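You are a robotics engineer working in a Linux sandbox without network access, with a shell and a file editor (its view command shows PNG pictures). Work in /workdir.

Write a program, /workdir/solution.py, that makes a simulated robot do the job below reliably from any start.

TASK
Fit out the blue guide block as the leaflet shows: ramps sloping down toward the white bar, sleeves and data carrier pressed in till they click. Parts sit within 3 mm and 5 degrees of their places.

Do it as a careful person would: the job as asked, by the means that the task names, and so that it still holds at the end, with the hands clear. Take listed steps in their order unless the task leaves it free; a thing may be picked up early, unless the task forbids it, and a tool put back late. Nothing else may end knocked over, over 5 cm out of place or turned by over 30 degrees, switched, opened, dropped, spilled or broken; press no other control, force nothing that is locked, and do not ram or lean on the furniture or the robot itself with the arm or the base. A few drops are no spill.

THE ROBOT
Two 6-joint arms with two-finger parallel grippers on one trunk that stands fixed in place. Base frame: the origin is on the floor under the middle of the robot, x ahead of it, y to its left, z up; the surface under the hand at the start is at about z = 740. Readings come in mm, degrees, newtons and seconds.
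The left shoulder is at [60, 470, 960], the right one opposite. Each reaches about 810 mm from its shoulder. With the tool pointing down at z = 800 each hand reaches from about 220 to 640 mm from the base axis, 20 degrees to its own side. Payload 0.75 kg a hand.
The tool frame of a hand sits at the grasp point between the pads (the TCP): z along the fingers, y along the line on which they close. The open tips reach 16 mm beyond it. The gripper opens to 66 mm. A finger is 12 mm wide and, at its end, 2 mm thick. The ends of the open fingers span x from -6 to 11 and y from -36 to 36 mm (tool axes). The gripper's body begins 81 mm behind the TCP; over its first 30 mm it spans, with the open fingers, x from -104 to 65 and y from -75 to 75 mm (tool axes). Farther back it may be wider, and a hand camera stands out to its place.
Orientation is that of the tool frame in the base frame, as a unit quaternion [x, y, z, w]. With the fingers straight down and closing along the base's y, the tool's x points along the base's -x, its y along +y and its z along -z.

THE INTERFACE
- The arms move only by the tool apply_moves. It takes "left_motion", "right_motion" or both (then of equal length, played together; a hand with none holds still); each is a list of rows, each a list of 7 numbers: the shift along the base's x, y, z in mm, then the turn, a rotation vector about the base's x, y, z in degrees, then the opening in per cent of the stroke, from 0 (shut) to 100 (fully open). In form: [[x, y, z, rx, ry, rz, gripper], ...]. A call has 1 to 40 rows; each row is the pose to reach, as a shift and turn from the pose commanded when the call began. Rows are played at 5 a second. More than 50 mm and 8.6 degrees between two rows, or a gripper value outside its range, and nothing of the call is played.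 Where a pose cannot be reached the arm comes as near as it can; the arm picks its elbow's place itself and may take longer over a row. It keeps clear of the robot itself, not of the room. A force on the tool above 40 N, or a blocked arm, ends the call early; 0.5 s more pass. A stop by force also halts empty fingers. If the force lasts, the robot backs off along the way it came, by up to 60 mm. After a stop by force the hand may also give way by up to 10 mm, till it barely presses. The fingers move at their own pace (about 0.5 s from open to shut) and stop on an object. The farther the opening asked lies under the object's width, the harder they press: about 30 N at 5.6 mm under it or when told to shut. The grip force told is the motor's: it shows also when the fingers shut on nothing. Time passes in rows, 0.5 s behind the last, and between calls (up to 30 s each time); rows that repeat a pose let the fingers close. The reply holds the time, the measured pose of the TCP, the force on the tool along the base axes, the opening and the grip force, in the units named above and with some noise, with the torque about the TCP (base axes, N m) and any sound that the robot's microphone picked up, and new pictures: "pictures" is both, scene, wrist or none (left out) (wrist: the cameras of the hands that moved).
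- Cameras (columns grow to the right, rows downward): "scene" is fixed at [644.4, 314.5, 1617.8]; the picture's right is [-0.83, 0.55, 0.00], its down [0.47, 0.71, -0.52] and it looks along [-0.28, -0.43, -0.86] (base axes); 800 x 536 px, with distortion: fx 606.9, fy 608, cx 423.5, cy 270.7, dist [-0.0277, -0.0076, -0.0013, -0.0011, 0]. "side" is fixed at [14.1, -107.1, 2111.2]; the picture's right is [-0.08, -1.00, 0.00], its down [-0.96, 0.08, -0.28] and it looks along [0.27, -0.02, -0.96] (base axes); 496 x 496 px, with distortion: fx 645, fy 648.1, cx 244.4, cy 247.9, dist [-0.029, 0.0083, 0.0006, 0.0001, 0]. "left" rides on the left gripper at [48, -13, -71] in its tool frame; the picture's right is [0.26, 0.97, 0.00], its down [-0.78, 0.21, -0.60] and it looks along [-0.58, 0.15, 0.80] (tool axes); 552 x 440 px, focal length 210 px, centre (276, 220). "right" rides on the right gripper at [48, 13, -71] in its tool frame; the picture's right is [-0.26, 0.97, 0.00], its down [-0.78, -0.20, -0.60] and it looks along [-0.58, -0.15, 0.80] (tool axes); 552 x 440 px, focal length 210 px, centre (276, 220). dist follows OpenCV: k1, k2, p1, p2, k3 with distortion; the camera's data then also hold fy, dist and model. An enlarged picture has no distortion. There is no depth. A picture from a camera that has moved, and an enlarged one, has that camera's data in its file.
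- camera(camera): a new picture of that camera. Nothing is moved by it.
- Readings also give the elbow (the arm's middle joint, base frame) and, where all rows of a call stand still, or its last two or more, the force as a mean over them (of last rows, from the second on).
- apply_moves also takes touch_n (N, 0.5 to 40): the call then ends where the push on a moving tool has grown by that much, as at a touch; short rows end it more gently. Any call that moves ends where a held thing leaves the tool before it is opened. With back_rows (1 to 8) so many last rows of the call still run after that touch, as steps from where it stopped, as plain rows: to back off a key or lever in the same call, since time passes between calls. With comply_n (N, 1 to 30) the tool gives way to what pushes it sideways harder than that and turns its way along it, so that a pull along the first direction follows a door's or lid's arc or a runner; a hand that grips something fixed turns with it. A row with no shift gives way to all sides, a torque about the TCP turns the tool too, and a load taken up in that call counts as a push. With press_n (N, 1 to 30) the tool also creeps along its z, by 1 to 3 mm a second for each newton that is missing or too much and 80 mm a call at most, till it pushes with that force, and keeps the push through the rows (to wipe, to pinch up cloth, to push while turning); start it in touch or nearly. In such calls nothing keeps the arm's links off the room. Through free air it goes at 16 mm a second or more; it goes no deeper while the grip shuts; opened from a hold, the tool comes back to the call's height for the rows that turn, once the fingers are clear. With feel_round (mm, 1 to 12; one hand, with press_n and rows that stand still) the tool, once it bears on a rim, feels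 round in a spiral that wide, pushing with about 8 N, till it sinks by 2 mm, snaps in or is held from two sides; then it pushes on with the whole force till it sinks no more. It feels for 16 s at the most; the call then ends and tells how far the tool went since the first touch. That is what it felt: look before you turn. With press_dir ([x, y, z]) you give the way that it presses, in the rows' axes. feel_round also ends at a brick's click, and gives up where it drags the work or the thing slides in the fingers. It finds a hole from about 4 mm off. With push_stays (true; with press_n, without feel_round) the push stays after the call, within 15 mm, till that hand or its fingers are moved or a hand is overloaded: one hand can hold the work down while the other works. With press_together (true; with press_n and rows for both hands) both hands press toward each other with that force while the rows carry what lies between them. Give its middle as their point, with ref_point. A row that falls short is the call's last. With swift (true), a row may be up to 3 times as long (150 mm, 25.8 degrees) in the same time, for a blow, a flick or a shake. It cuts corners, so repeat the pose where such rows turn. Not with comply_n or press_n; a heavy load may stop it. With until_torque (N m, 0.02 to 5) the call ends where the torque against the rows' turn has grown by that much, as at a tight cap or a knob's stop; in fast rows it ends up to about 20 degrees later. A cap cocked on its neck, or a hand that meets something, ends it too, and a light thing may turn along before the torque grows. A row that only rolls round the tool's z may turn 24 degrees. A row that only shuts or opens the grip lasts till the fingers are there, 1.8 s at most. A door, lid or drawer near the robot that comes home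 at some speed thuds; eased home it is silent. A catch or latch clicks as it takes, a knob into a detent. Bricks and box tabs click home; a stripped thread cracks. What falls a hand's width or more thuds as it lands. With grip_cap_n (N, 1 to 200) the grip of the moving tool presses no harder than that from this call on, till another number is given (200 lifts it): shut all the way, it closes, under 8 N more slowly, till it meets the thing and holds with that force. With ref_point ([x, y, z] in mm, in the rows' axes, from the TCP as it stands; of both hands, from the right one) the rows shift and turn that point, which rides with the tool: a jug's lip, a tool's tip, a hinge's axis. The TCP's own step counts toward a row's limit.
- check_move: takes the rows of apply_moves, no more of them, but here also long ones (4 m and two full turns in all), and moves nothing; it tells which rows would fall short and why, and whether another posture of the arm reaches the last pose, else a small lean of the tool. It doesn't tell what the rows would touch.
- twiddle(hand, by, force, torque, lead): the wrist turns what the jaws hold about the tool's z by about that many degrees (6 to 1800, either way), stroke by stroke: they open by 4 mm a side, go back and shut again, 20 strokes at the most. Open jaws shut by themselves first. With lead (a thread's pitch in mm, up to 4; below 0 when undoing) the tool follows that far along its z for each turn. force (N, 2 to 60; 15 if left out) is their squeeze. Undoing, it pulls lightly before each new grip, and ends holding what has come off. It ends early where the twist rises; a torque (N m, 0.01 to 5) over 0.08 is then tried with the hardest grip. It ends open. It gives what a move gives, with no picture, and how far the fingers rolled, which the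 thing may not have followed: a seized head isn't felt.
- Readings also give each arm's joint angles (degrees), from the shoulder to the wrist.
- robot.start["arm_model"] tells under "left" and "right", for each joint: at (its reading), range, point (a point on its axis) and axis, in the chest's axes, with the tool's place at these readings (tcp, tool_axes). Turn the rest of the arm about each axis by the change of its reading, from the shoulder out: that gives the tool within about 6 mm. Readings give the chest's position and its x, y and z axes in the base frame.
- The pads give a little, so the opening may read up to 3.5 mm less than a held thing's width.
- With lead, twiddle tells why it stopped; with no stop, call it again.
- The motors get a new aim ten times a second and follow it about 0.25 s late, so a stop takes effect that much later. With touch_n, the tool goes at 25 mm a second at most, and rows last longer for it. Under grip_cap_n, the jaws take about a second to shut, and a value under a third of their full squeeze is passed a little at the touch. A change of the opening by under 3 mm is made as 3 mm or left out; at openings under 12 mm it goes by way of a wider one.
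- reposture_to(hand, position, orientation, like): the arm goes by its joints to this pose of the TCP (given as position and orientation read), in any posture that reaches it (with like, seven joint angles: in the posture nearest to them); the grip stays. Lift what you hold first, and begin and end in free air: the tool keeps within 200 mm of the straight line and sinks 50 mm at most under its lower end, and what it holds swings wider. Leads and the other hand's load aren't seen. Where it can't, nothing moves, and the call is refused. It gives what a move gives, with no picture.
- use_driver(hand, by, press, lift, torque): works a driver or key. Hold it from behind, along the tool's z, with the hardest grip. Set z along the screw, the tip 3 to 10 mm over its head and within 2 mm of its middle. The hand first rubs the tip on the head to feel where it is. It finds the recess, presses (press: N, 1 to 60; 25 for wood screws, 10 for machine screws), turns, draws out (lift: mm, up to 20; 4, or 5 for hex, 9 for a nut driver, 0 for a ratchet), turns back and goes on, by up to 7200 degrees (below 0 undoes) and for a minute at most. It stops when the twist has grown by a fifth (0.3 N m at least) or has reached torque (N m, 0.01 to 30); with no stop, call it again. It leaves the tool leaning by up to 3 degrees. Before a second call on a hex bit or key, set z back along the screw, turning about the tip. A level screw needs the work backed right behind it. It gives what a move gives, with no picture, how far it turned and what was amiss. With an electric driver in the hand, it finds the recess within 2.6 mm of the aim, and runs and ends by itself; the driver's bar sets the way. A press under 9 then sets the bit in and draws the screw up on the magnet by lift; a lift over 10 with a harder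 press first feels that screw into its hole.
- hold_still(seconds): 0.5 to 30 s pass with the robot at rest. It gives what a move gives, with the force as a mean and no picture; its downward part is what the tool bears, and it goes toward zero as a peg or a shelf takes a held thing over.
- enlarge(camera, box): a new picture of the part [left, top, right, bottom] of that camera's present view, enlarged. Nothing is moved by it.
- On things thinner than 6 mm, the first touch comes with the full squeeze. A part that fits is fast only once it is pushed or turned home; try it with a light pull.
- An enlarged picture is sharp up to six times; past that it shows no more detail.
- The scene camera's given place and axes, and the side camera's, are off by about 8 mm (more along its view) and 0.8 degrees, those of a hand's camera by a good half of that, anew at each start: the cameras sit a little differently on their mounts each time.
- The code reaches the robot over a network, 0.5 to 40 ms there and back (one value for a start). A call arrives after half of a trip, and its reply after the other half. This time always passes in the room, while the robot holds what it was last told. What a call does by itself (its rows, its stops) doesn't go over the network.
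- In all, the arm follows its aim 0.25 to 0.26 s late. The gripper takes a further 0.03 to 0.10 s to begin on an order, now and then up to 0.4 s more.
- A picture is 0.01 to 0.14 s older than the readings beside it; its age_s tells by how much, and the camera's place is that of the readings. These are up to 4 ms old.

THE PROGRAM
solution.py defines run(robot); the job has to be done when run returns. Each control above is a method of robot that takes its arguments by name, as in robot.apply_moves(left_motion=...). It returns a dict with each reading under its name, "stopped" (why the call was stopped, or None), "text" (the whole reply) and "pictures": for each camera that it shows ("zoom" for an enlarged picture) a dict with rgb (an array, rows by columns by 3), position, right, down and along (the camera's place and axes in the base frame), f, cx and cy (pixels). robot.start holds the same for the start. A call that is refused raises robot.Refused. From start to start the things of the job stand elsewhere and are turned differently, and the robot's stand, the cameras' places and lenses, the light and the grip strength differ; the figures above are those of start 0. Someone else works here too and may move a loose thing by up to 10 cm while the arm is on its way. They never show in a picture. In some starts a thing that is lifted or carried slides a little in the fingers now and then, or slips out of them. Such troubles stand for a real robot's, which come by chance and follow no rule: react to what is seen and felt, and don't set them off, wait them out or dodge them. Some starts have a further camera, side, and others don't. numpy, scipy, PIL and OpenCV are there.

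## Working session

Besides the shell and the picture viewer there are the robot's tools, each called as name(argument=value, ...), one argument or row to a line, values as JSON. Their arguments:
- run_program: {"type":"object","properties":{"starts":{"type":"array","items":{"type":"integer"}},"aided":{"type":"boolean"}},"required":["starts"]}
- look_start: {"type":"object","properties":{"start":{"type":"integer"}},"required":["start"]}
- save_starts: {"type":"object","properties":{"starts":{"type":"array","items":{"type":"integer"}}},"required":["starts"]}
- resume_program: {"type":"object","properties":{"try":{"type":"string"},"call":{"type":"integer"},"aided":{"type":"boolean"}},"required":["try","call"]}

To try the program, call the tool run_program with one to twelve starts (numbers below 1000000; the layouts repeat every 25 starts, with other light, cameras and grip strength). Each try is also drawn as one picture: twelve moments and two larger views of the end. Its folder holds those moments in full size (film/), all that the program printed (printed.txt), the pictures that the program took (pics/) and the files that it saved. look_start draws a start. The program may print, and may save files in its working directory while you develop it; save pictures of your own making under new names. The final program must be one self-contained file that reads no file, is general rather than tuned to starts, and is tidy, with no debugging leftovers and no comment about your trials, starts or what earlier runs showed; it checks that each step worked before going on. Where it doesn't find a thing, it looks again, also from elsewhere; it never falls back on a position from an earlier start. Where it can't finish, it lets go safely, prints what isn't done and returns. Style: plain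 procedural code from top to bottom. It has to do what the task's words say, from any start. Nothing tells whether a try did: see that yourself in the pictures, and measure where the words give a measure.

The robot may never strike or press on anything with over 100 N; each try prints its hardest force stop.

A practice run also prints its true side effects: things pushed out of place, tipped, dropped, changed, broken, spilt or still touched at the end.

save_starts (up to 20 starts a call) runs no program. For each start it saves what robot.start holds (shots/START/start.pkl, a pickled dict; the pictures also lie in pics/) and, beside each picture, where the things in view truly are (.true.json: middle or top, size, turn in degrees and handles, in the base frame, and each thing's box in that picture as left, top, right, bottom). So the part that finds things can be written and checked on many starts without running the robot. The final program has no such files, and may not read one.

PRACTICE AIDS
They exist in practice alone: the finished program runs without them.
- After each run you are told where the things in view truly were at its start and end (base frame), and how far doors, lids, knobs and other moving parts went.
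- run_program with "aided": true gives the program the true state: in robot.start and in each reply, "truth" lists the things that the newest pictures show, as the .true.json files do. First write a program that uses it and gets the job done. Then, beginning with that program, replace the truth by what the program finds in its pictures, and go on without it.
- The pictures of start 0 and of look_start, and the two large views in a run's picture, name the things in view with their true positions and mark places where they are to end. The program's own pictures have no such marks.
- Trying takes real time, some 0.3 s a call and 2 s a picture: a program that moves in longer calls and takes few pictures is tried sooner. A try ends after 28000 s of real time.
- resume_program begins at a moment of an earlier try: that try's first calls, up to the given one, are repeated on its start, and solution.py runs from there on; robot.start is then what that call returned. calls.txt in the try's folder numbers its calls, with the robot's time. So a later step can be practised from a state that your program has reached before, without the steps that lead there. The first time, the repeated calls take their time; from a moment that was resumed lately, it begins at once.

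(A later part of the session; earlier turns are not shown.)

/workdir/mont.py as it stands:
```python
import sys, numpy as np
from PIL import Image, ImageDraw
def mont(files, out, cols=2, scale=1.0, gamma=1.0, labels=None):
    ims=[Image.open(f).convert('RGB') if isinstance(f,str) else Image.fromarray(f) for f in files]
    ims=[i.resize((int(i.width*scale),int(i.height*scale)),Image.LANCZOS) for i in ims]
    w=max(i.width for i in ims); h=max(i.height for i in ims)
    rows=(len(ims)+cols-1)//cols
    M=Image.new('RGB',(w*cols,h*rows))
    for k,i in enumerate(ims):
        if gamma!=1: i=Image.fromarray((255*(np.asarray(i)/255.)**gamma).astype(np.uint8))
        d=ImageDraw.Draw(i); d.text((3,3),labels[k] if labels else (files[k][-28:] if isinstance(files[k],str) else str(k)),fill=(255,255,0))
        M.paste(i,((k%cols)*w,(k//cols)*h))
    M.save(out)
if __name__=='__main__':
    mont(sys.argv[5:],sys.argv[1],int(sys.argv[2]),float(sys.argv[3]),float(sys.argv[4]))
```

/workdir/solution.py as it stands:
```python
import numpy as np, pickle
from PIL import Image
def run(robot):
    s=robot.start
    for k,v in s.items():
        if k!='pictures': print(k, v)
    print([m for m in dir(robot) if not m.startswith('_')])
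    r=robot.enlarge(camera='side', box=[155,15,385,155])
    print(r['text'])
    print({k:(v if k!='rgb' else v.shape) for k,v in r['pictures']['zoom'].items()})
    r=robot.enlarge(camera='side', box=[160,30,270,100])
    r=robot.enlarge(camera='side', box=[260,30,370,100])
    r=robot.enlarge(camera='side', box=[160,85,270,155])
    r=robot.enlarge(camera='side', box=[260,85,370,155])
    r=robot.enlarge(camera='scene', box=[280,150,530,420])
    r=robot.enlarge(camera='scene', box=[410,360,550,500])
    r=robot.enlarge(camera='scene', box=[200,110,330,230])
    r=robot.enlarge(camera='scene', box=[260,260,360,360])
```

View /workdir/my/a.png

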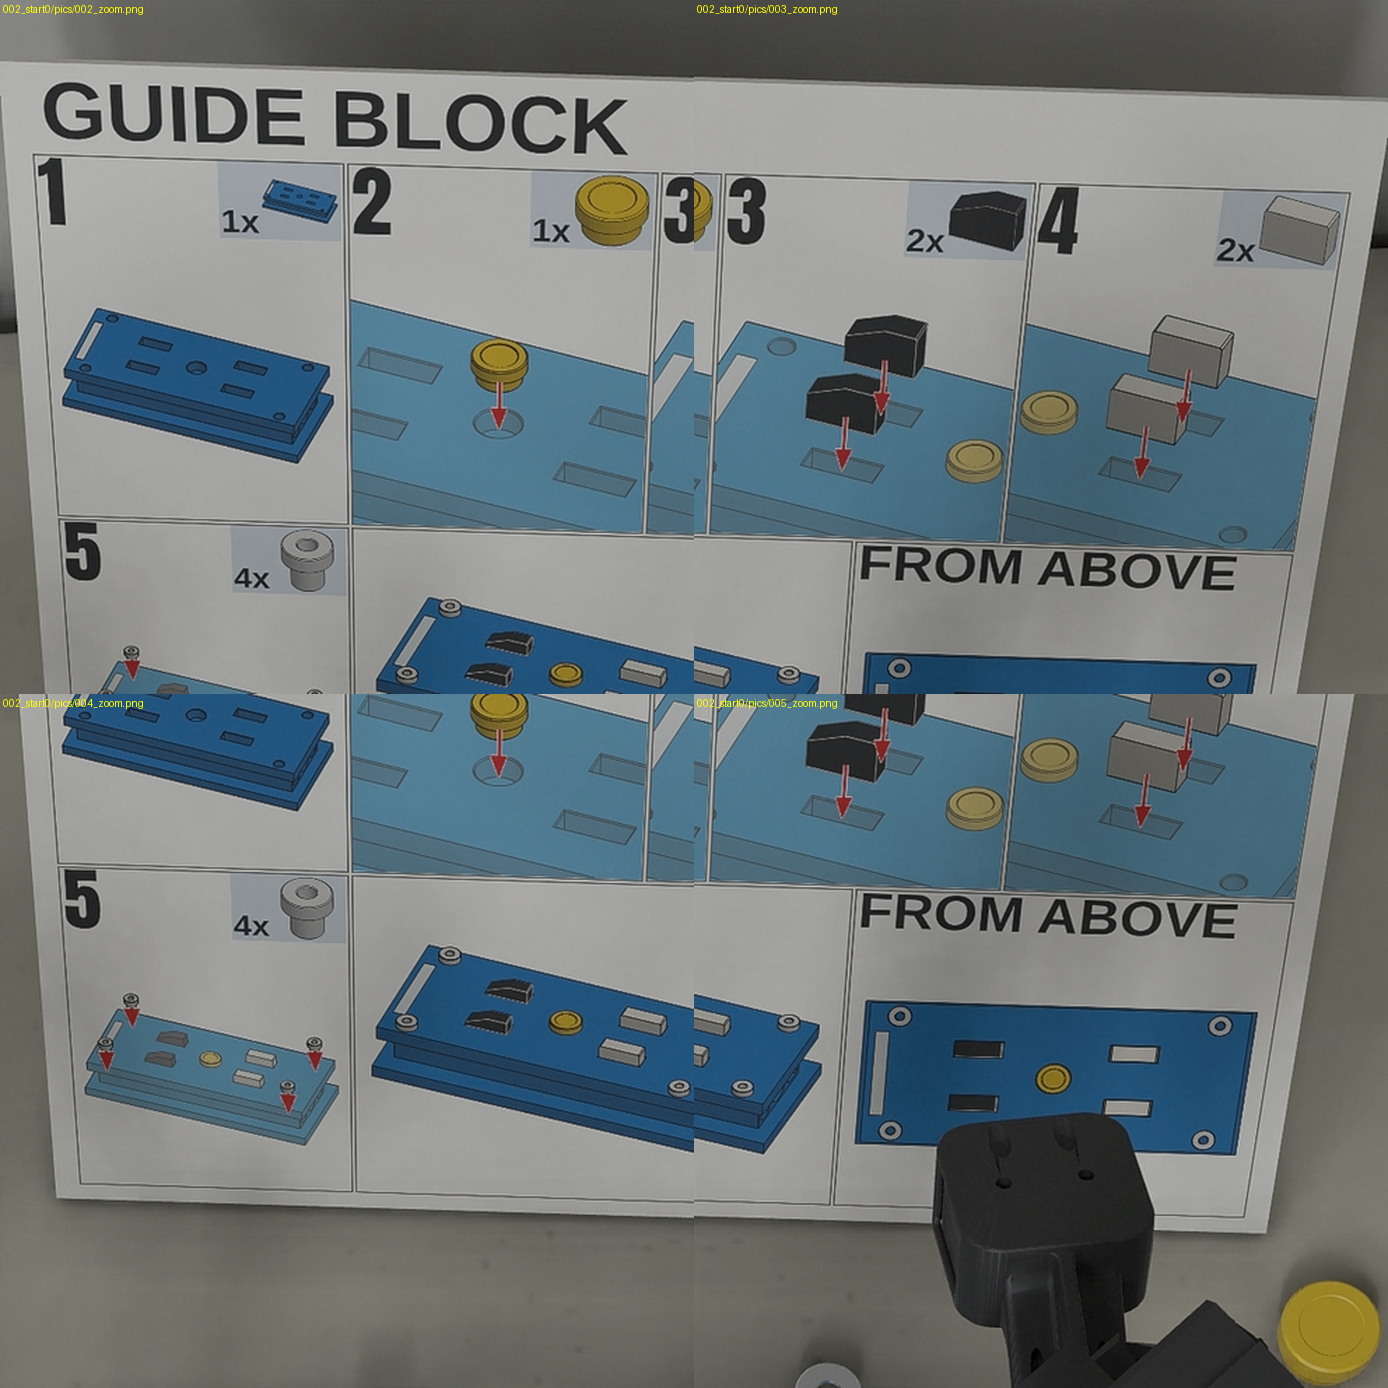

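View /workdir/my/b.png

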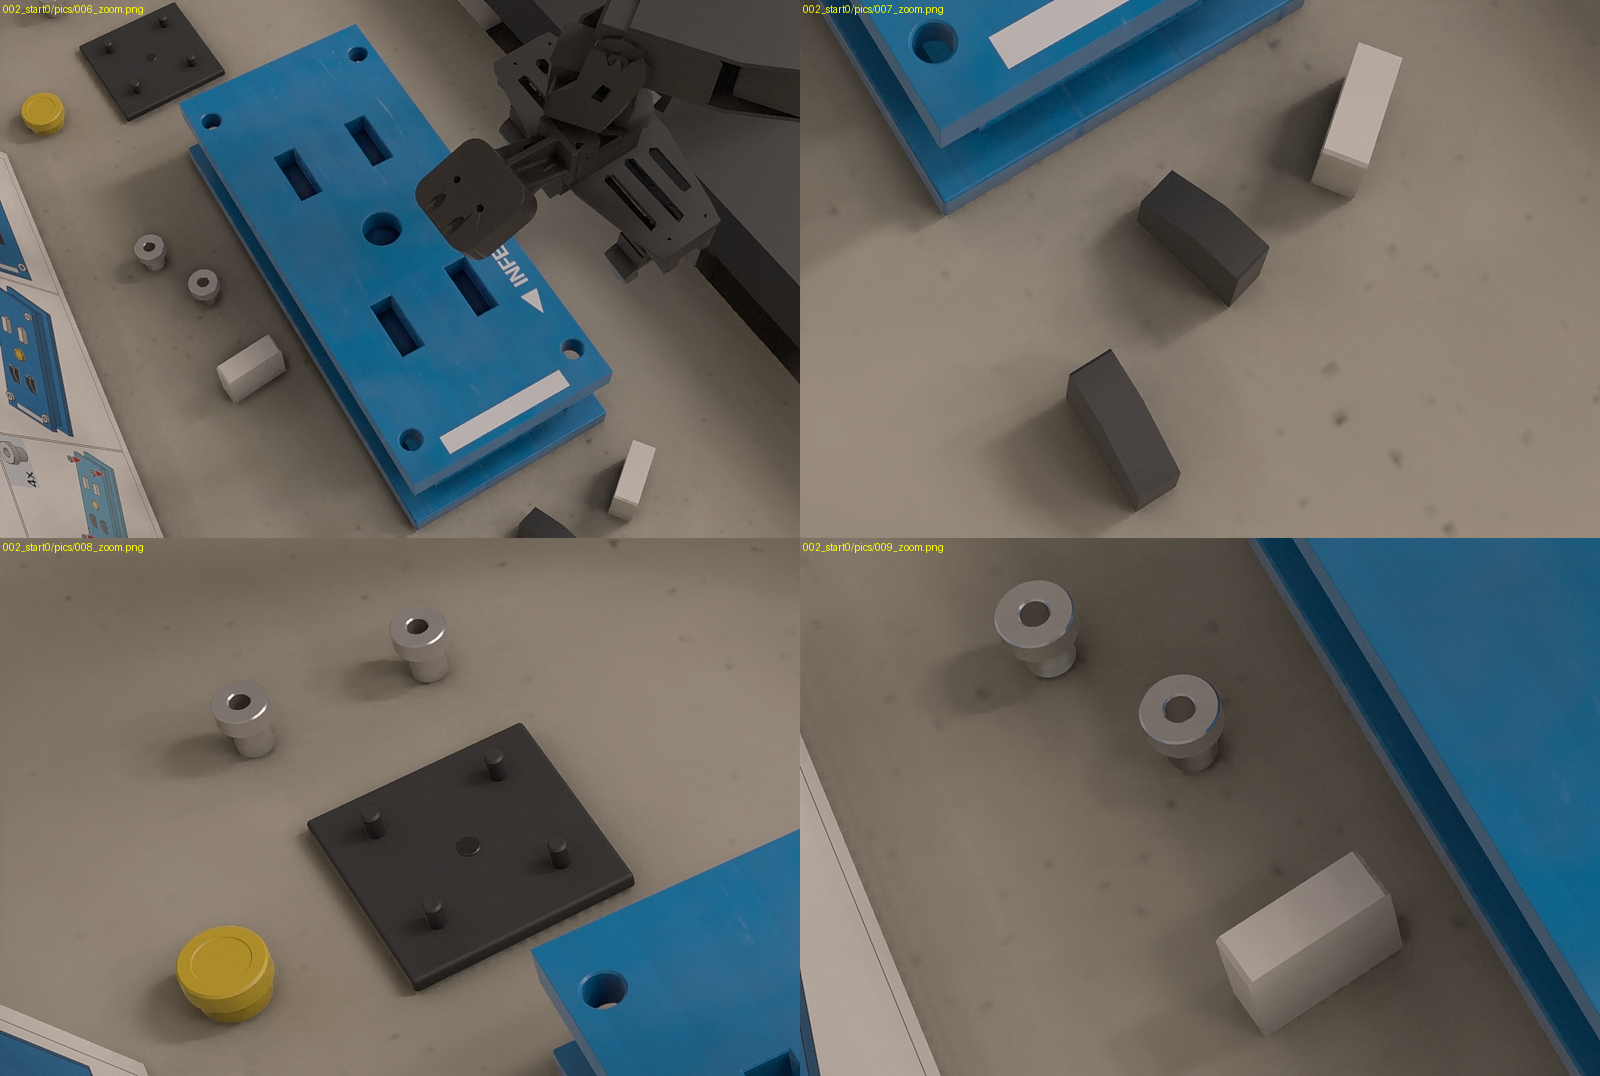

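```bash
cd /workdir; ls shots/1 shots/1/pics; python3 mont.py my/a.png 3 0.8 0.8 $(for i in 1 2 3 4 5 6 7 8 9 10 11 12; do echo shots/$i/pics/000_scene.png; done); python3 - <<'E'
import pickle, json, numpy as np
for i in range(13):
    s=pickle.load(open(f'shots/{i}/start.pkl','rb'))
    print(i, s['left_position'], s['right_position'], s['chest position'], list(s['pictures']), s['pictures']['scene']['position'], s['pictures']['scene']['along'], s['pictures']['scene']['f'], s['pictures']['scene']['rgb'].shape, s['pictures']['left']['f'],s['pictures']['left']['rgb'].shape)
    th={}
    for c in s['pictures']:
        for t in json.load(open(f'shots/{i}/pics/000_{c}.true.json'))['things']:
            th[(t['name'],tuple(t['centre']))]=t
    for k,t in sorted(th.items()): print('    ',t['name'],t['centre'],t['size'],t['yaw'],t['tilt'],t['foot_top_z'])
print(s.keys())
E
```

```text
shots/1:
pics
start.pkl

shots/1/pics:
000_left.json
000_left.png
000_left.true.json
000_right.json
000_right.png
000_right.true.json
000_scene.json
000_scene.png
000_scene.true.json
000_side.json
000_side.png
000_side.true.json
0 [351.6, 42.2, 985.0] [332.7, -253.9, 1097.4] [-0.1, 0.0, 960.0] ['scene', 'right', 'left', 'side'] [ 644.4  314.5 1617.8] [-0.285  -0.4326 -0.8554] 606.9 (536, 800, 3) 209.8 (440, 552, 3)
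     bolt sleeve [428.0, -534.0, 753.0] [24.0, 24.0, 27.0] 131.0 0 [740.0, 767.0]
     bolt sleeve [508.0, -536.0, 753.0] [24.0, 24.0, 27.0] 171.0 0 [740.0, 767.0]
     bolt sleeve [534.0, -183.0, 753.0] [24.0, 24.0, 27.0] 58.0 0 [740.0, 767.0]
     bolt sleeve [555.0, -237.0, 753.0] [24.0, 24.0, 27.0] 68.0 0 [740.0, 767.0]
     data carrier [570.0, -420.0, 751.0] [36.0, 36.0, 22.0] 78.0 0 [740.0, 762.0]
     flat shoe [348.0, 136.0, 759.0] [47.0, 17.0, 38.0] 35.0 0 [740.0, 778.0]
     flat shoe [538.0, -98.0, 759.0] [47.0, 17.0, 38.0] 3.0 0 [740.0, 778.0]
     guide block [405.0, -115.0, 782.0] [390.0, 170.0, 85.0] -93.0 0 [740.0, 825.0]
     ramp shoe [424.0, 139.0, 759.0] [47.0, 17.0, 38.0] 102.0 0 [740.0, 778.0]
     ramp shoe [491.0, 181.0, 759.0] [47.0, 17.0, 38.0] -93.0 0 [740.0, 778.0]
1 [342.9, 86.0, 1037.3] [367.6, -331.0, 1111.0] [0.2, 0.3, 960.0] ['scene', 'right', 'left', 'side'] [ 768.3  728.4 1846.9] [-0.2953 -0.5717 -0.7655] 734.3 (536, 800, 3) 209.8 (440, 552, 3)
     bolt sleeve [335.0, -380.0, 753.0] [24.0, 24.0, 27.0] -176.0 0 [740.0, 767.0]
     bolt sleeve [438.0, -446.0, 761.0] [24.0, 24.0, 27.0] 64.0 0 [748.0, 775.0]
     bolt sleeve [527.0, -300.0, 753.0] [24.0, 24.0, 27.0] -144.0 0 [740.0, 767.0]
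     bolt sleeve [604.0, -515.0, 753.0] [24.0, 24.0, 27.0] -11.0 0 [740.0, 767.0]
     data carrier [543.0, -528.0, 751.0] [36.0, 36.0, 22.0] -3.0 0 [740.0, 762.0]
     flat shoe [382.0, 134.0, 759.0] [47.0, 17.0, 38.0] 30.0 0 [740.0, 778.0]
     flat shoe [457.0, 306.0, 759.0] [47.0, 17.0, 38.0] -73.0 0 [740.0, 778.0]
     guide block [369.0, -116.0, 782.0] [390.0, 170.0, 85.0] -86.0 0 [740.0, 825.0]
     ramp shoe [449.0, 175.0, 759.0] [47.0, 17.0, 38.0] -83.0 0 [740.0, 778.0]
     ramp shoe [626.0, 171.0, 759.0] [47.0, 17.0, 38.0] 44.0 0 [740.0, 778.0]
2 [283.9, 58.9, 1050.1] [303.2, -182.3, 1102.6] [-0.1, -0.1, 960.0] ['scene', 'right', 'left', 'side'] [  84.5  353.8 1673.8] [ 0.4151 -0.3628 -0.8343] 590.0 (536, 800, 3) 209.8 (440, 552, 3)
     bolt sleeve [366.0, -336.0, 753.0] [24.0, 24.0, 27.0] -148.0 0 [740.0, 767.0]
     bolt sleeve [566.0, -468.0, 753.0] [24.0, 24.0, 27.0] 99.0 0 [740.0, 767.0]
     bolt sleeve [587.0, -370.0, 753.0] [24.0, 24.0, 27.0] 177.0 0 [740.0, 767.0]
     bolt sleeve [659.0, -336.0, 753.0] [24.0, 24.0, 27.0] 65.0 0 [740.0, 767.0]
     data carrier [303.0, -322.0, 751.0] [36.0, 36.0, 22.0] -18.0 0 [740.0, 762.0]
     flat shoe [502.0, 333.0, 759.0] [47.0, 17.0, 38.0] 156.0 0 [740.0, 778.0]
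     flat shoe [564.0, 272.0, 759.0] [47.0, 17.0, 38.0] -42.0 0 [740.0, 778.0]
     guide block [478.0, -102.0, 782.0] [390.0, 170.0, 85.0] -89.0 0 [740.0, 825.0]
     ramp shoe [401.0, 217.0, 759.0] [47.0, 17.0, 38.0] -57.0 0 [740.0, 778.0]
     ramp shoe [579.0, 141.0, 759.0] [47.0, 17.0, 38.0] -9.0 0 [740.0, 778.0]
3 [286.2, 49.8, 1066.2] [301.5, -185.8, 1113.6] [-0.1, 0.1, 960.0] ['scene', 'right', 'left', 'side'] [ 755.5  586.8 1593.1] [-0.3004 -0.5744 -0.7615] 519.1 (536, 800, 3) 209.8 (440, 552, 3)
     bolt sleeve [369.0, -371.0, 753.0] [24.0, 24.0, 27.0] 109.0 0 [740.0, 767.0]
     bolt sleeve [447.0, -436.0, 753.0] [24.0, 24.0, 27.0] 53.0 0 [740.0, 767.0]
     bolt sleeve [559.0, -127.0, 753.0] [24.0, 24.0, 27.0] 15.0 0 [740.0, 767.0]
     bolt sleeve [609.0, -255.0, 753.0] [24.0, 24.0, 27.0] -152.0 0 [740.0, 767.0]
     data carrier [309.0, -325.0, 751.0] [36.0, 36.0, 22.0] 39.0 0 [740.0, 762.0]
     flat shoe [471.0, 227.0, 759.0] [47.0, 17.0, 38.0] -157.0 0 [740.0, 778.0]
     flat shoe [531.0, 295.0, 759.0] [47.0, 17.0, 38.0] -5.0 0 [740.0, 778.0]
     guide block [440.0, -58.0, 782.0] [390.0, 170.0, 85.0] -90.0 0 [740.0, 825.0]
     ramp shoe [495.0, 399.0, 759.0] [47.0, 17.0, 38.0] -59.0 0 [740.0, 778.0]
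     ramp shoe [541.0, 242.0, 759.0] [47.0, 17.0, 38.0] -63.0 0 [740.0, 778.0]
4 [346.3, 75.6, 1024.2] [348.8, -308.9, 1056.3] [0.1, 0.0, 960.2] ['scene', 'right', 'left', 'side'] [-143.2   -4.6 1473.5] [ 0.4079 -0.0291 -0.9125] 368.6 (536, 800, 3) 209.8 (440, 552, 3)
     bolt sleeve [325.0, -363.0, 753.0] [24.0, 24.0, 27.0] 88.0 0 [740.0, 767.0]
     bolt sleeve [329.0, -409.0, 753.0] [24.0, 24.0, 27.0] -166.0 0 [740.0, 767.0]
     bolt sleeve [519.0, -466.0, 753.0] [24.0, 24.0, 27.0] 157.0 0 [740.0, 767.0]
     bolt sleeve [535.0, -262.0, 753.0] [24.0, 24.0, 27.0] -2.0 0 [740.0, 767.0]
     data carrier [544.0, -128.0, 751.0] [36.0, 36.0, 22.0] 10.0 0 [740.0, 762.0]
     flat shoe [549.0, 204.0, 759.0] [47.0, 17.0, 38.0] -95.0 0 [740.0, 778.0]
     flat shoe [556.0, 111.0, 759.0] [47.0, 17.0, 38.0] -137.0 0 [740.0, 778.0]
     guide block [376.0, -104.0, 782.0] [390.0, 170.0, 85.0] -82.0 0 [740.0, 825.0]
     leaflet [692.0, -195.0, 873.0] [420.0, 193.0, 265.0] -92.0 0 [740.0, 1005.0]
     ramp shoe [332.0, 281.0, 759.0] [47.0, 17.0, 38.0] -10.0 0 [740.0, 778.0]
     ramp shoe [443.0, 153.0, 759.0] [47.0, 17.0, 38.0] -97.0 0 [740.0, 778.0]
5 [339.5, 101.6, 987.7] [312.9, -166.0, 1073.1] [-0.1, -0.1, 959.9] ['scene', 'right', 'left', 'side'] [ 205.3  772.4 1407.3] [ 0.2228 -0.7481 -0.6251] 538.7 (536, 800, 3) 209.8 (440, 552, 3)
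     bolt sleeve [330.0, -354.0, 753.0] [24.0, 24.0, 27.0] 156.0 0 [740.0, 767.0]
     bolt sleeve [394.0, -402.0, 753.0] [24.0, 24.0, 27.0] 29.0 0 [740.0, 767.0]
     bolt sleeve [607.0, -381.0, 753.0] [24.0, 24.0, 27.0] -24.0 0 [740.0, 767.0]
     bolt sleeve [696.0, -367.0, 753.0] [24.0, 24.0, 27.0] -176.0 0 [740.0, 767.0]
     data carrier [536.0, -493.0, 751.0] [36.0, 36.0, 22.0] 43.0 0 [740.0, 762.0]
     flat shoe [386.0, 254.0, 759.0] [47.0, 17.0, 38.0] -75.0 0 [740.0, 778.0]
     flat shoe [431.0, 167.0, 759.0] [47.0, 17.0, 38.0] 119.0 0 [740.0, 778.0]
     guide block [435.0, -97.0, 782.0] [390.0, 170.0, 85.0] -72.0 0 [740.0, 825.0]
     ramp shoe [335.0, 420.0, 759.0] [47.0, 17.0, 38.0] 46.0 0 [740.0, 778.0]
     ramp shoe [435.0, 246.0, 759.0] [47.0, 17.0, 38.0] -98.0 0 [740.0, 778.0]
6 [348.8, 62.1, 1019.3] [423.4, -305.8, 1015.8] [0.1, -0.2, 960.0] ['scene', 'right', 'left', 'side'] [ 602.3  541.  1498.3] [-0.3048 -0.6341 -0.7106] 603.8 (536, 800, 3) 209.8 (440, 552, 3)
     bolt sleeve [336.0, -293.0, 753.0] [24.0, 24.0, 27.0] 11.0 0 [740.0, 767.0]
     bolt sleeve [468.0, -553.0, 753.0] [24.0, 24.0, 27.0] -51.0 0 [740.0, 767.0]
     bolt sleeve [548.0, -465.0, 753.0] [24.0, 24.0, 27.0] 19.0 0 [740.0, 767.0]
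     bolt sleeve [603.0, -441.0, 753.0] [24.0, 24.0, 27.0] -27.0 0 [740.0, 767.0]
     data carrier [630.0, -356.0, 751.0] [36.0, 36.0, 22.0] -32.0 0 [740.0, 762.0]
     flat shoe [309.0, 206.0, 759.0] [47.0, 17.0, 38.0] 10.0 0 [740.0, 778.0]
     flat shoe [658.0, 101.0, 759.0] [47.0, 17.0, 38.0] -151.0 0 [740.0, 778.0]
     guide block [495.0, -99.0, 782.0] [390.0, 170.0, 85.0] -102.0 0 [740.0, 825.0]
     leaflet [771.0, -148.0, 873.0] [420.0, 193.0, 265.0] -91.0 0 [740.0, 1005.0]
     ramp shoe [332.0, 146.0, 759.0] [47.0, 17.0, 38.0] 88.0 0 [740.0, 778.0]
     ramp shoe [574.0, 152.0, 759.0] [47.0, 17.0, 38.0] -44.0 0 [740.0, 778.0]
7 [328.2, 132.5, 986.8] [366.5, -202.1, 1015.4] [0.1, 0.1, 960.1] ['scene', 'right', 'left', 'side'] [ 654.9  683.  1443.4] [-0.3204 -0.6637 -0.6759] 591.3 (536, 800, 3) 209.8 (440, 552, 3)
     bolt sleeve [276.0, -188.0, 753.0] [24.0, 24.0, 27.0] -112.0 0 [740.0, 767.0]
     bolt sleeve [622.0, -224.0, 753.0] [24.0, 24.0, 27.0] -166.0 0 [740.0, 767.0]
     bolt sleeve [639.0, -365.0, 753.0] [24.0, 24.0, 27.0] 178.0 0 [740.0, 767.0]
     bolt sleeve [641.0, -304.0, 753.0] [24.0, 24.0, 27.0] -136.0 0 [740.0, 767.0]
     data carrier [289.0, -362.0, 751.0] [36.0, 36.0, 22.0] -166.0 0 [740.0, 762.0]
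     flat shoe [356.0, 326.0, 759.0] [47.0, 17.0, 38.0] -18.0 0 [740.0, 778.0]
     flat shoe [542.0, 325.0, 759.0] [47.0, 17.0, 38.0] -41.0 0 [740.0, 778.0]
     guide block [441.0, -56.0, 782.0] [390.0, 170.0, 85.0] -91.0 0 [740.0, 825.0]
     ramp shoe [359.0, 263.0, 759.0] [47.0, 17.0, 38.0] -116.0 0 [740.0, 778.0]
     ramp shoe [525.0, 238.0, 759.0] [47.0, 17.0, 38.0] -82.0 0 [740.0, 778.0]
8 [287.5, 40.8, 1042.4] [330.5, -256.5, 1107.5] [0.0, 0.1, 960.1] ['scene', 'right', 'left', 'side'] [ 788.1  376.  1622.7] [-0.4368 -0.4    -0.8057] 577.9 (536, 800, 3) 209.8 (440, 552, 3)
     bolt sleeve [404.0, -509.0, 753.0] [24.0, 24.0, 27.0] -109.0 0 [740.0, 767.0]
     bolt sleeve [412.0, -357.0, 753.0] [24.0, 24.0, 27.0] -101.0 0 [740.0, 767.0]
     bolt sleeve [576.0, -303.0, 753.0] [24.0, 24.0, 27.0] -90.0 0 [740.0, 767.0]
     bolt sleeve [594.0, 50.0, 753.0] [24.0, 24.0, 27.0] 164.0 0 [740.0, 767.0]
     data carrier [622.0, -419.0, 751.0] [36.0, 36.0, 22.0] -127.0 0 [740.0, 762.0]
     flat shoe [294.0, 310.0, 759.0] [47.0, 17.0, 38.0] -179.0 0 [740.0, 778.0]
     flat shoe [376.0, 247.0, 759.0] [47.0, 17.0, 38.0] -139.0 0 [740.0, 778.0]
     guide block [409.0, -100.0, 782.0] [390.0, 170.0, 85.0] -74.0 0 [740.0, 825.0]
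     ramp shoe [492.0, 156.0, 759.0] [47.0, 17.0, 38.0] -75.0 0 [740.0, 778.0]
     ramp shoe [598.0, 115.0, 759.0] [47.0, 17.0, 38.0] 49.0 0 [740.0, 778.0]
9 [342.7, 87.9, 1015.0] [309.0, -172.8, 1092.4] [-0.1, -0.1, 960.1] ['scene', 'right', 'left', 'side'] [  29.8  668.4 1858. ] [ 0.2947 -0.5308 -0.7946] 734.3 (536, 800, 3) 209.8 (440, 552, 3)
     bolt sleeve [325.0, -363.0, 753.0] [24.0, 24.0, 27.0] 157.0 0 [740.0, 767.0]
     bolt sleeve [423.0, -347.0, 753.0] [24.0, 24.0, 27.0] 61.0 0 [740.0, 767.0]
     bolt sleeve [427.0, -478.0, 753.0] [24.0, 24.0, 27.0] -25.0 0 [740.0, 767.0]
     bolt sleeve [734.0, -280.0, 753.0] [24.0, 24.0, 27.0] -2.0 0 [740.0, 767.0]
     data carrier [615.0, -85.0, 751.0] [36.0, 36.0, 22.0] -45.0 0 [740.0, 762.0]
     flat shoe [407.0, 258.0, 759.0] [47.0, 17.0, 38.0] -155.0 0 [740.0, 778.0]
     flat shoe [698.0, 240.0, 759.0] [47.0, 17.0, 38.0] -117.0 0 [740.0, 778.0]
     guide block [415.0, -79.0, 782.0] [390.0, 170.0, 85.0] -71.0 0 [740.0, 825.0]
     ramp shoe [337.0, 272.0, 759.0] [47.0, 17.0, 38.0] 115.0 0 [740.0, 778.0]
     ramp shoe [582.0, 232.0, 759.0] [47.0, 17.0, 38.0] -110.0 0 [740.0, 778.0]
10 [348.8, 61.3, 1022.0] [326.8, -260.6, 1077.1] [-0.0, 0.2, 959.9] ['scene', 'right', 'left', 'side'] [-127.1    3.4 1489.2] [ 0.5954  0.0257 -0.803 ] 381.3 (536, 800, 3) 209.8 (440, 552, 3)
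     bolt sleeve [284.0, -322.0, 753.0] [24.0, 24.0, 27.0] 39.0 0 [740.0, 767.0]
     bolt sleeve [287.0, -447.0, 753.0] [24.0, 24.0, 27.0] 151.0 0 [740.0, 767.0]
     bolt sleeve [336.0, -355.0, 753.0] [24.0, 24.0, 27.0] 28.0 0 [740.0, 767.0]
     bolt sleeve [448.0, -370.0, 761.0] [24.0, 24.0, 27.0] 70.0 0 [748.0, 775.0]
     data carrier [547.0, -421.0, 751.0] [36.0, 36.0, 22.0] 166.0 0 [740.0, 762.0]
     flat shoe [347.0, 228.0, 759.0] [47.0, 17.0, 38.0] 159.0 0 [740.0, 778.0]
     flat shoe [642.0, 87.0, 759.0] [47.0, 17.0, 38.0] -165.0 0 [740.0, 778.0]
     guide block [410.0, -73.0, 782.0] [390.0, 170.0, 85.0] 113.0 0 [740.0, 825.0]
     ramp shoe [427.0, 208.0, 759.0] [47.0, 17.0, 38.0] -78.0 0 [740.0, 778.0]
     ramp shoe [500.0, 265.0, 759.0] [47.0, 17.0, 38.0] 70.0 0 [740.0, 778.0]
11 [349.1, 61.9, 1018.4] [406.5, -330.2, 1069.7] [-0.0, -0.1, 960.0] ['scene', 'right', 'left', 'side'] [ 757.   357.9 1520.3] [-0.4655 -0.4913 -0.7361] 638.6 (536, 800, 3) 209.8 (440, 552, 3)
     bolt sleeve [230.0, -74.0, 753.0] [24.0, 24.0, 27.0] -65.0 0 [740.0, 767.0]
     bolt sleeve [285.0, -278.0, 753.0] [24.0, 24.0, 27.0] -23.0 0 [740.0, 767.0]
     bolt sleeve [512.0, -560.0, 753.0] [24.0, 24.0, 27.0] 109.0 0 [740.0, 767.0]
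     bolt sleeve [536.0, -327.0, 753.0] [24.0, 24.0, 27.0] 91.0 0 [740.0, 767.0]
     data carrier [534.0, -382.0, 751.0] [36.0, 36.0, 22.0] -158.0 0 [740.0, 762.0]
     flat shoe [307.0, 127.0, 759.0] [47.0, 17.0, 38.0] -162.0 0 [740.0, 778.0]
     flat shoe [547.0, 35.0, 759.0] [47.0, 17.0, 38.0] 41.0 0 [740.0, 778.0]
     guide block [410.0, -120.0, 782.0] [390.0, 170.0, 85.0] -90.0 0 [740.0, 825.0]
     leaflet [720.0, -101.0, 873.0] [420.0, 193.0, 265.0] -89.0 0 [740.0, 1005.0]
     ramp shoe [395.0, 118.0, 759.0] [47.0, 17.0, 38.0] -85.0 0 [740.0, 778.0]
     ramp shoe [418.0, 185.0, 759.0] [47.0, 17.0, 38.0] -58.0 0 [740.0, 778.0]
12 [348.0, 65.3, 984.8] [393.6, -290.4, 1063.0] [-0.1, 0.1, 960.0] ['scene', 'right', 'left', 'side'] [   9.6  572.6 1844.8] [ 0.3354 -0.5127 -0.7903] 734.3 (536, 800, 3) 209.8 (440, 552, 3)
     bolt sleeve [293.0, -441.0, 753.0] [24.0, 24.0, 27.0] 72.0 0 [740.0, 767.0]
     bolt sleeve [353.0, -431.0, 753.0] [24.0, 24.0, 27.0] -114.0 0 [740.0, 767.0]
     bolt sleeve [524.0, -192.0, 753.0] [24.0, 24.0, 27.0] -54.0 0 [740.0, 767.0]
     bolt sleeve [599.0, -305.0, 753.0] [24.0, 24.0, 27.0] -167.0 0 [740.0, 767.0]
     data carrier [606.0, -479.0, 751.0] [36.0, 36.0, 22.0] 10.0 0 [740.0, 762.0]
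     flat shoe [535.0, 19.0, 759.0] [47.0, 17.0, 38.0] 20.0 0 [740.0, 778.0]
     flat shoe [561.0, 124.0, 759.0] [47.0, 17.0, 38.0] -89.0 0 [740.0, 778.0]
     guide block [386.0, -136.0, 782.0] [390.0, 170.0, 85.0] -96.0 0 [740.0, 825.0]
     leaflet [729.0, -40.0, 873.0] [420.0, 193.0, 265.0] -100.0 0 [740.0, 1005.0]
     ramp shoe [410.0, 165.0, 759.0] [47.0, 17.0, 38.0] -116.0 0 [740.0, 778.0]
     ramp shoe [459.0, 151.0, 759.0] [47.0, 17.0, 38.0] -78.0 0 [740.0, 778.0]
dict_keys(['stopped', 'text', 'clock', 'left_position', 'left_orientation', 'left_ft_force', 'left_ft_torque', 'left_gripper_width', 'left_grasp_force', 'left_joint angles', 'left_elbow', 'right_position', 'right_orientation', 'right_ft_force', 'right_ft_torque', 'right_gripper_width', 'right_grasp_force', 'right_joint angles', 'right_elbow', 'chest position', 'chest axes', 'pictures', 'arm_model'])
```

View /workdir/my/a.png

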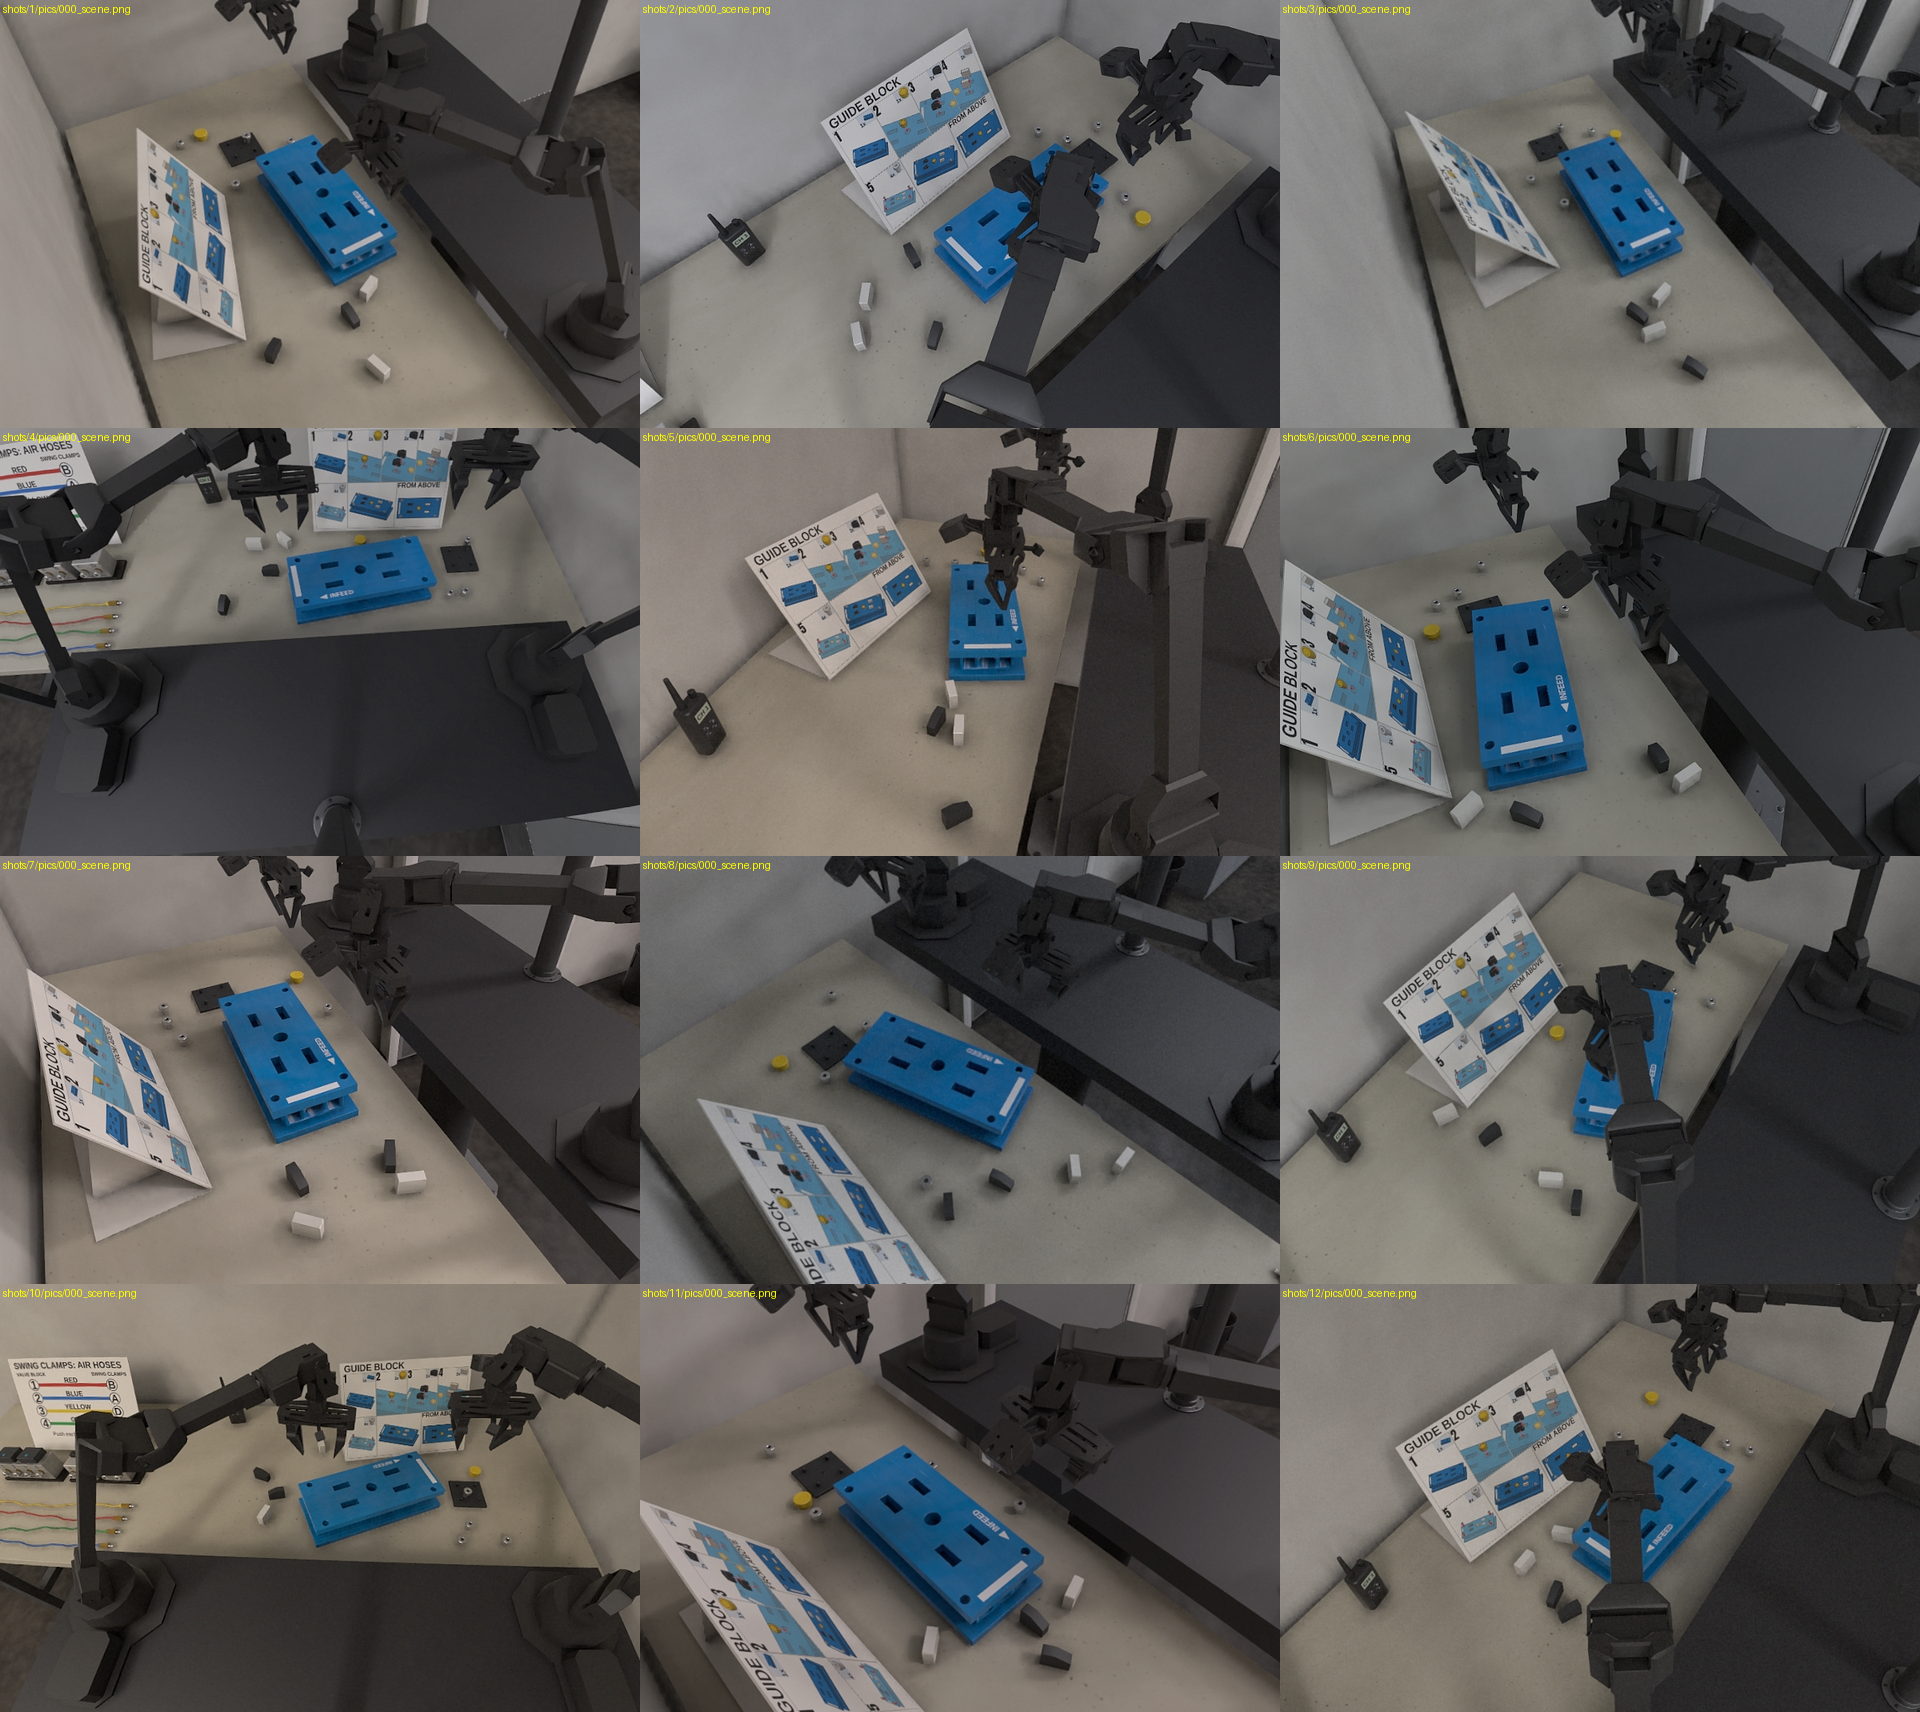

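```bash
cd /workdir; cat > exlib.py <<'E'
import numpy as np, pickle, time
from scipy.spatial.transform import Rotation as Rot
LOG=[]
def rec(kind,args,r):
    d={k:v for k,v in r.items() if k not in('pictures','arm_model')}
    d['pictures']={c:{k:v for k,v in p.items()} for c,p in r.get('pictures',{}).items()}
    LOG.append((kind,args,d)); return r
def dump(): pickle.dump(LOG,open('log.pkl','wb'))
DOWN=np.diag([-1.,1,-1])
def tool_R(az,tilt,roll=0):
    # lean outward along azimuth az by tilt; roll about own z
    return Rot.from_euler('z',az,degrees=True).as_matrix()@Rot.from_euler('y',-tilt,degrees=True).as_matrix()@DOWN@Rot.from_euler('z',roll,degrees=True).as_matrix()
CMD={}
def init(robot):
    rec('start',None,robot.start); LOG[-1][2]['arm_model']=robot.start['arm_model']
    for h in('left','right'):
        CMD[h]=[np.array(robot.start[h+'_position']),Rot.from_quat(robot.start[h+'_orientation']).as_matrix(),100]
def go(robot,h,p=None,R=None,g=None,step=30,astep=6,hold=2,**kw):
    p0,R0,g0=CMD[h]
    p=p0 if p is None else np.array(p,float); R=R0 if R is None else R; g=g0 if g is None else g
    d=p-p0; w=Rot.from_matrix(R@R0.T).as_rotvec(degrees=True)
    n=int(max(1,np.ceil(np.linalg.norm(d)/step),np.ceil(np.linalg.norm(w)/astep)))
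    rows=[[*(d*(i+1)/n),*(w*(i+1)/n),g] for i in range(n)]+[[*d,*w,g]]*hold
    rows=[[float(x) for x in r] for r in rows]
    r=robot.apply_moves(**{h+'_motion':rows},**kw)
    CMD[h]=[p,R,g]
    rec('move',dict(h=h,p=p,R=R,g=g,kw=kw),r)
    e=np.array(r[h+'_position'])-p
    ew=Rot.from_matrix(Rot.from_quat(r[h+'_orientation']).as_matrix()@R.T).as_rotvec(degrees=True)
    print(len(LOG)-1,h,p.round(1),'err',e.round(1),ew.round(1),'F',r[h+'_ft_force'],'q',r[h+'_joint angles'],r['stopped'],'t',r['clock'])
    return r
def zoom(robot,c,box):
    return rec('zoom',dict(c=c,box=box),robot.enlarge(camera=c,box=box))
def cam(robot,c):
    return rec('cam',dict(c=c),robot.camera(camera=c))
E
cat exlib.py - > solution.py <<'E'
def run(robot):
    init(robot); t0=time.time()
    go(robot,'left',[250,420,1050],tool_R(0,0))
    go(robot,'right',[250,-420,1050],tool_R(0,0))
    r=cam(robot,'scene'); print(r['text'],r.keys()); cam(robot,'side')
    zoom(robot,'side',[135,190,245,300]); zoom(robot,'side',[230,190,340,300])
    zoom(robot,'scene',[290,150,470,290]); zoom(robot,'scene',[340,280,520,420])
    print('t',time.time()-t0)
    r=go(robot,'right',[400,-200,930],tool_R(38,0),pictures='wrist'); print(r['text'])
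    zoom(robot,'right',[138,110,414,330])
    for g in (50,25,0):
        go(robot,'right',g=g,pictures='wrist')
        zoom(robot,'right',[138,110,414,330])
    go(robot,'right',g=100)
    print('t',time.time()-t0)
    for p,az,t,roll in [([400,-200,880],38,0,0),([400,-200,880],38,20,0),([400,-200,880],38,40,0),([420,-100,880],46,40,0),([450,0,880],50,45,0),([440,-20,880],50,30,0),
                        ([400,-150,900],43,20,40),([400,-150,900],43,20,-40),([400,-150,900],80,20,0),([400,-150,900],0,20,0),([330,-280,900],35,0,0),([330,-280,900],35,30,0),([330,-280,1000],35,0,0),([460,-280,900],25,0,60),([460,-280,900],25,0,120)]:
        go(robot,'right',p,tool_R(az,t,roll),pictures='wrist')
    print('t',time.time()-t0)
    go(robot,'right',[400,-200,900],tool_R(38,25,0))
    for ax in range(3):
        for d in [1,1,1,1,1,1,-1,-1,-1,-1,-1,-1]:
            p=CMD['right'][0].copy(); p[ax]+=d; go(robot,'right',p,hold=1)
    print('t',time.time()-t0)
    print(robot.check_move(right_motion=[[400,100,0,0,0,0,100]]))
    dump()
E
```

```text
(no output)
```

run_program(
  starts=[0],
)

```text
start 0: the program ran to its end; ended at 88 s after 70 calls; force stops 0; side effects: none; picture: runs/003_start0/film.png
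truly, at the start (base frame, mm): guide block middle [405.0, -115.0, 782.0], turned -93.0 degrees; ramp shoe middle [424.0, 139.0, 759.0], turned 102.0 degrees; ramp shoe middle [491.0, 181.0, 759.0], turned -93.0 degrees; flat shoe middle [538.0, -98.0, 759.0], turned 3.0 degrees; flat shoe middle [348.0, 136.0, 759.0], turned 35.0 degrees; bolt sleeve middle [555.0, -237.0, 753.0], turned 68.0 degrees; bolt sleeve middle [534.0, -183.0, 753.0], turned 58.0 degrees; bolt sleeve middle [508.0, -536.0, 753.0], turned 171.0 degrees; bolt sleeve middle [428.0, -534.0, 753.0], turned 131.0 degrees; data carrier middle [570.0, -420.0, 751.0], turned 78.0 degrees
truly, at the end (base frame, mm): guide block middle [405.0, -115.0, 782.0], turned -93.0 degrees; ramp shoe middle [424.0, 139.0, 759.0], turned 102.0 degrees; ramp shoe middle [491.0, 181.0, 759.0], turned -93.0 degrees; flat shoe middle [538.0, -98.0, 759.0], turned 3.0 degrees; flat shoe middle [348.0, 136.0, 759.0], turned 35.0 degrees; bolt sleeve middle [555.0, -237.0, 753.0], turned 68.0 degrees; bolt sleeve middle [534.0, -183.0, 753.0], turned 58.0 degrees; bolt sleeve middle [508.0, -536.0, 753.0], turned 171.0 degrees; bolt sleeve middle [428.0, -534.0, 753.0], turned 131.0 degrees; data carrier middle [570.0, -420.0, 751.0], turned 78.0 degrees; leaflet middle [733.0, -206.0, 873.0], turned -96.0 degrees
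2 -1.1 -6.1] [-0.4  1.2  0.3] F [3.5, 3.8, -2.6] q [38.7, 8.8, 0.0, 115.9, 0.5, 31.4, 0.1] None t 74.7
56 right [ 400. -199.  900.] err [-2.7 -1.2 -6.4] [-0.4  1.2  0.3] F [5.8, 5.5, -1.5] q [38.5, 8.8, 0.0, 116.0, 0.6, 31.4, -0.2] None t 75.7
57 right [ 400. -200.  900.] err [-2.4 -0.7 -6.4] [-0.4  1.2  0.3] F [6.6, 6.0, -1.9] q [38.4, 8.8, 0.0, 116.0, 0.7, 31.4, -0.4] None t 76.6
58 right [ 400. -200.  901.] err [-2.5 -0.8 -7.4] [-0.4  1.2  0.3] F [7.3, 6.7, -2.7] q [38.4, 8.8, 0.0, 116.0, 0.7, 31.4, -0.4] None t 77.5
59 right [ 400. -200.  902.] err [-2.8 -1.  -8.5] [-0.4  1.2  0.3] F [6.0, 6.6, -4.7] q [38.4, 8.8, 0.0, 116.0, 0.7, 31.5, -0.4] None t 78.4
60 right [ 400. -200.  903.] err [-3.5 -1.6 -9.8] [-0.6  1.5  0.3] F [4.7, 4.6, -5.9] q [38.4, 8.7, 0.0, 116.0, 0.7, 31.8, -0.4] None t 79.3
61 right [ 400. -200.  904.] err [ -3.6  -2.5 -10.6] [-0.6  1.6  0.3] F [5.2, 4.6, -7.1] q [38.3, 8.7, 0.0, 116.0, 0.8, 32.0, -0.6] None t 80.2
62 right [ 400. -200.  905.] err [ -3.8  -2.7 -11.5] [-0.6  1.6  0.3] F [4.7, 3.7, -6.2] q [38.3, 8.6, 0.0, 116.0, 0.8, 32.1, -0.6] None t 81.2
63 right [ 400. -200.  906.] err [ -4.5  -3.  -12. ] [-0.9  1.7  0.3] F [0.7, 2.3, -6.4] q [38.3, 8.5, 0.0, 116.0, 0.8, 32.4, -0.5] None t 82.1
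64 right [ 400. -200.  905.] err [ -4.4  -3.  -10.8] [-0.9  1.7  0.3] F [3.6, 3.8, -5.3] q [38.3, 8.5, 0.0, 116.0, 0.8, 32.4, -0.6] None t 83.0
65 right [ 400. -200.  904.] err [-4.3 -2.9 -9.5] [-0.7  1.7  0.3] F [3.9, 3.1, -2.9] q [38.3, 8.4, 0.0, 116.0, 0.8, 32.4, -0.6] None t 83.9
66 right [ 400. -200.  903.] err [-3.9 -2.8 -8.1] [-0.7  1.7  0.3] F [3.7, 3.9, -2.8] q [38.3, 8.4, 0.0, 116.0, 0.8, 32.3, -0.6] None t 84.8
67 right [ 400. -200.  902.] err [-3.2 -2.1 -6.6] [-0.4  1.3  0.3] F [6.1, 5.8, -1.0] q [38.3, 8.4, 0.0, 116.0, 0.8, 32.0, -0.6] None t 85.8
68 right [ 400. -200.  901.] err [-2.1 -1.6 -4.9] [-0.2  1.1  0.3] F [5.6, 4.3, 0.1] q [38.3, 8.4, 0.0, 116.0, 0.8, 31.6, -0.6] None t 86.7
69 right [ 400. -200.  900.] err [-2.  -1.5 -3.8] [-0.2  1.   0.3] F [3.0, 3.0, 0.6] q [38.3, 8.4, 0.0, 116.1, 0.8, 31.5, -0.6] None t 87.6
t 57.180071115493774
{'stopped': None, 'text': 'right hand would fall short: row 1 (row 1: joint 2 at its end (1 is at the shoulder); short by 151.0 mm and 0.0 degrees; no clear posture reaches the last pose from here)', 'right hand would fall short': 'row 1 (row 1: joint 2 at its end (1 is at the shoulder); short by 151.0 mm and 0.0 degrees; no clear posture reaches the last pose from here)', 'pictures': {}}
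```

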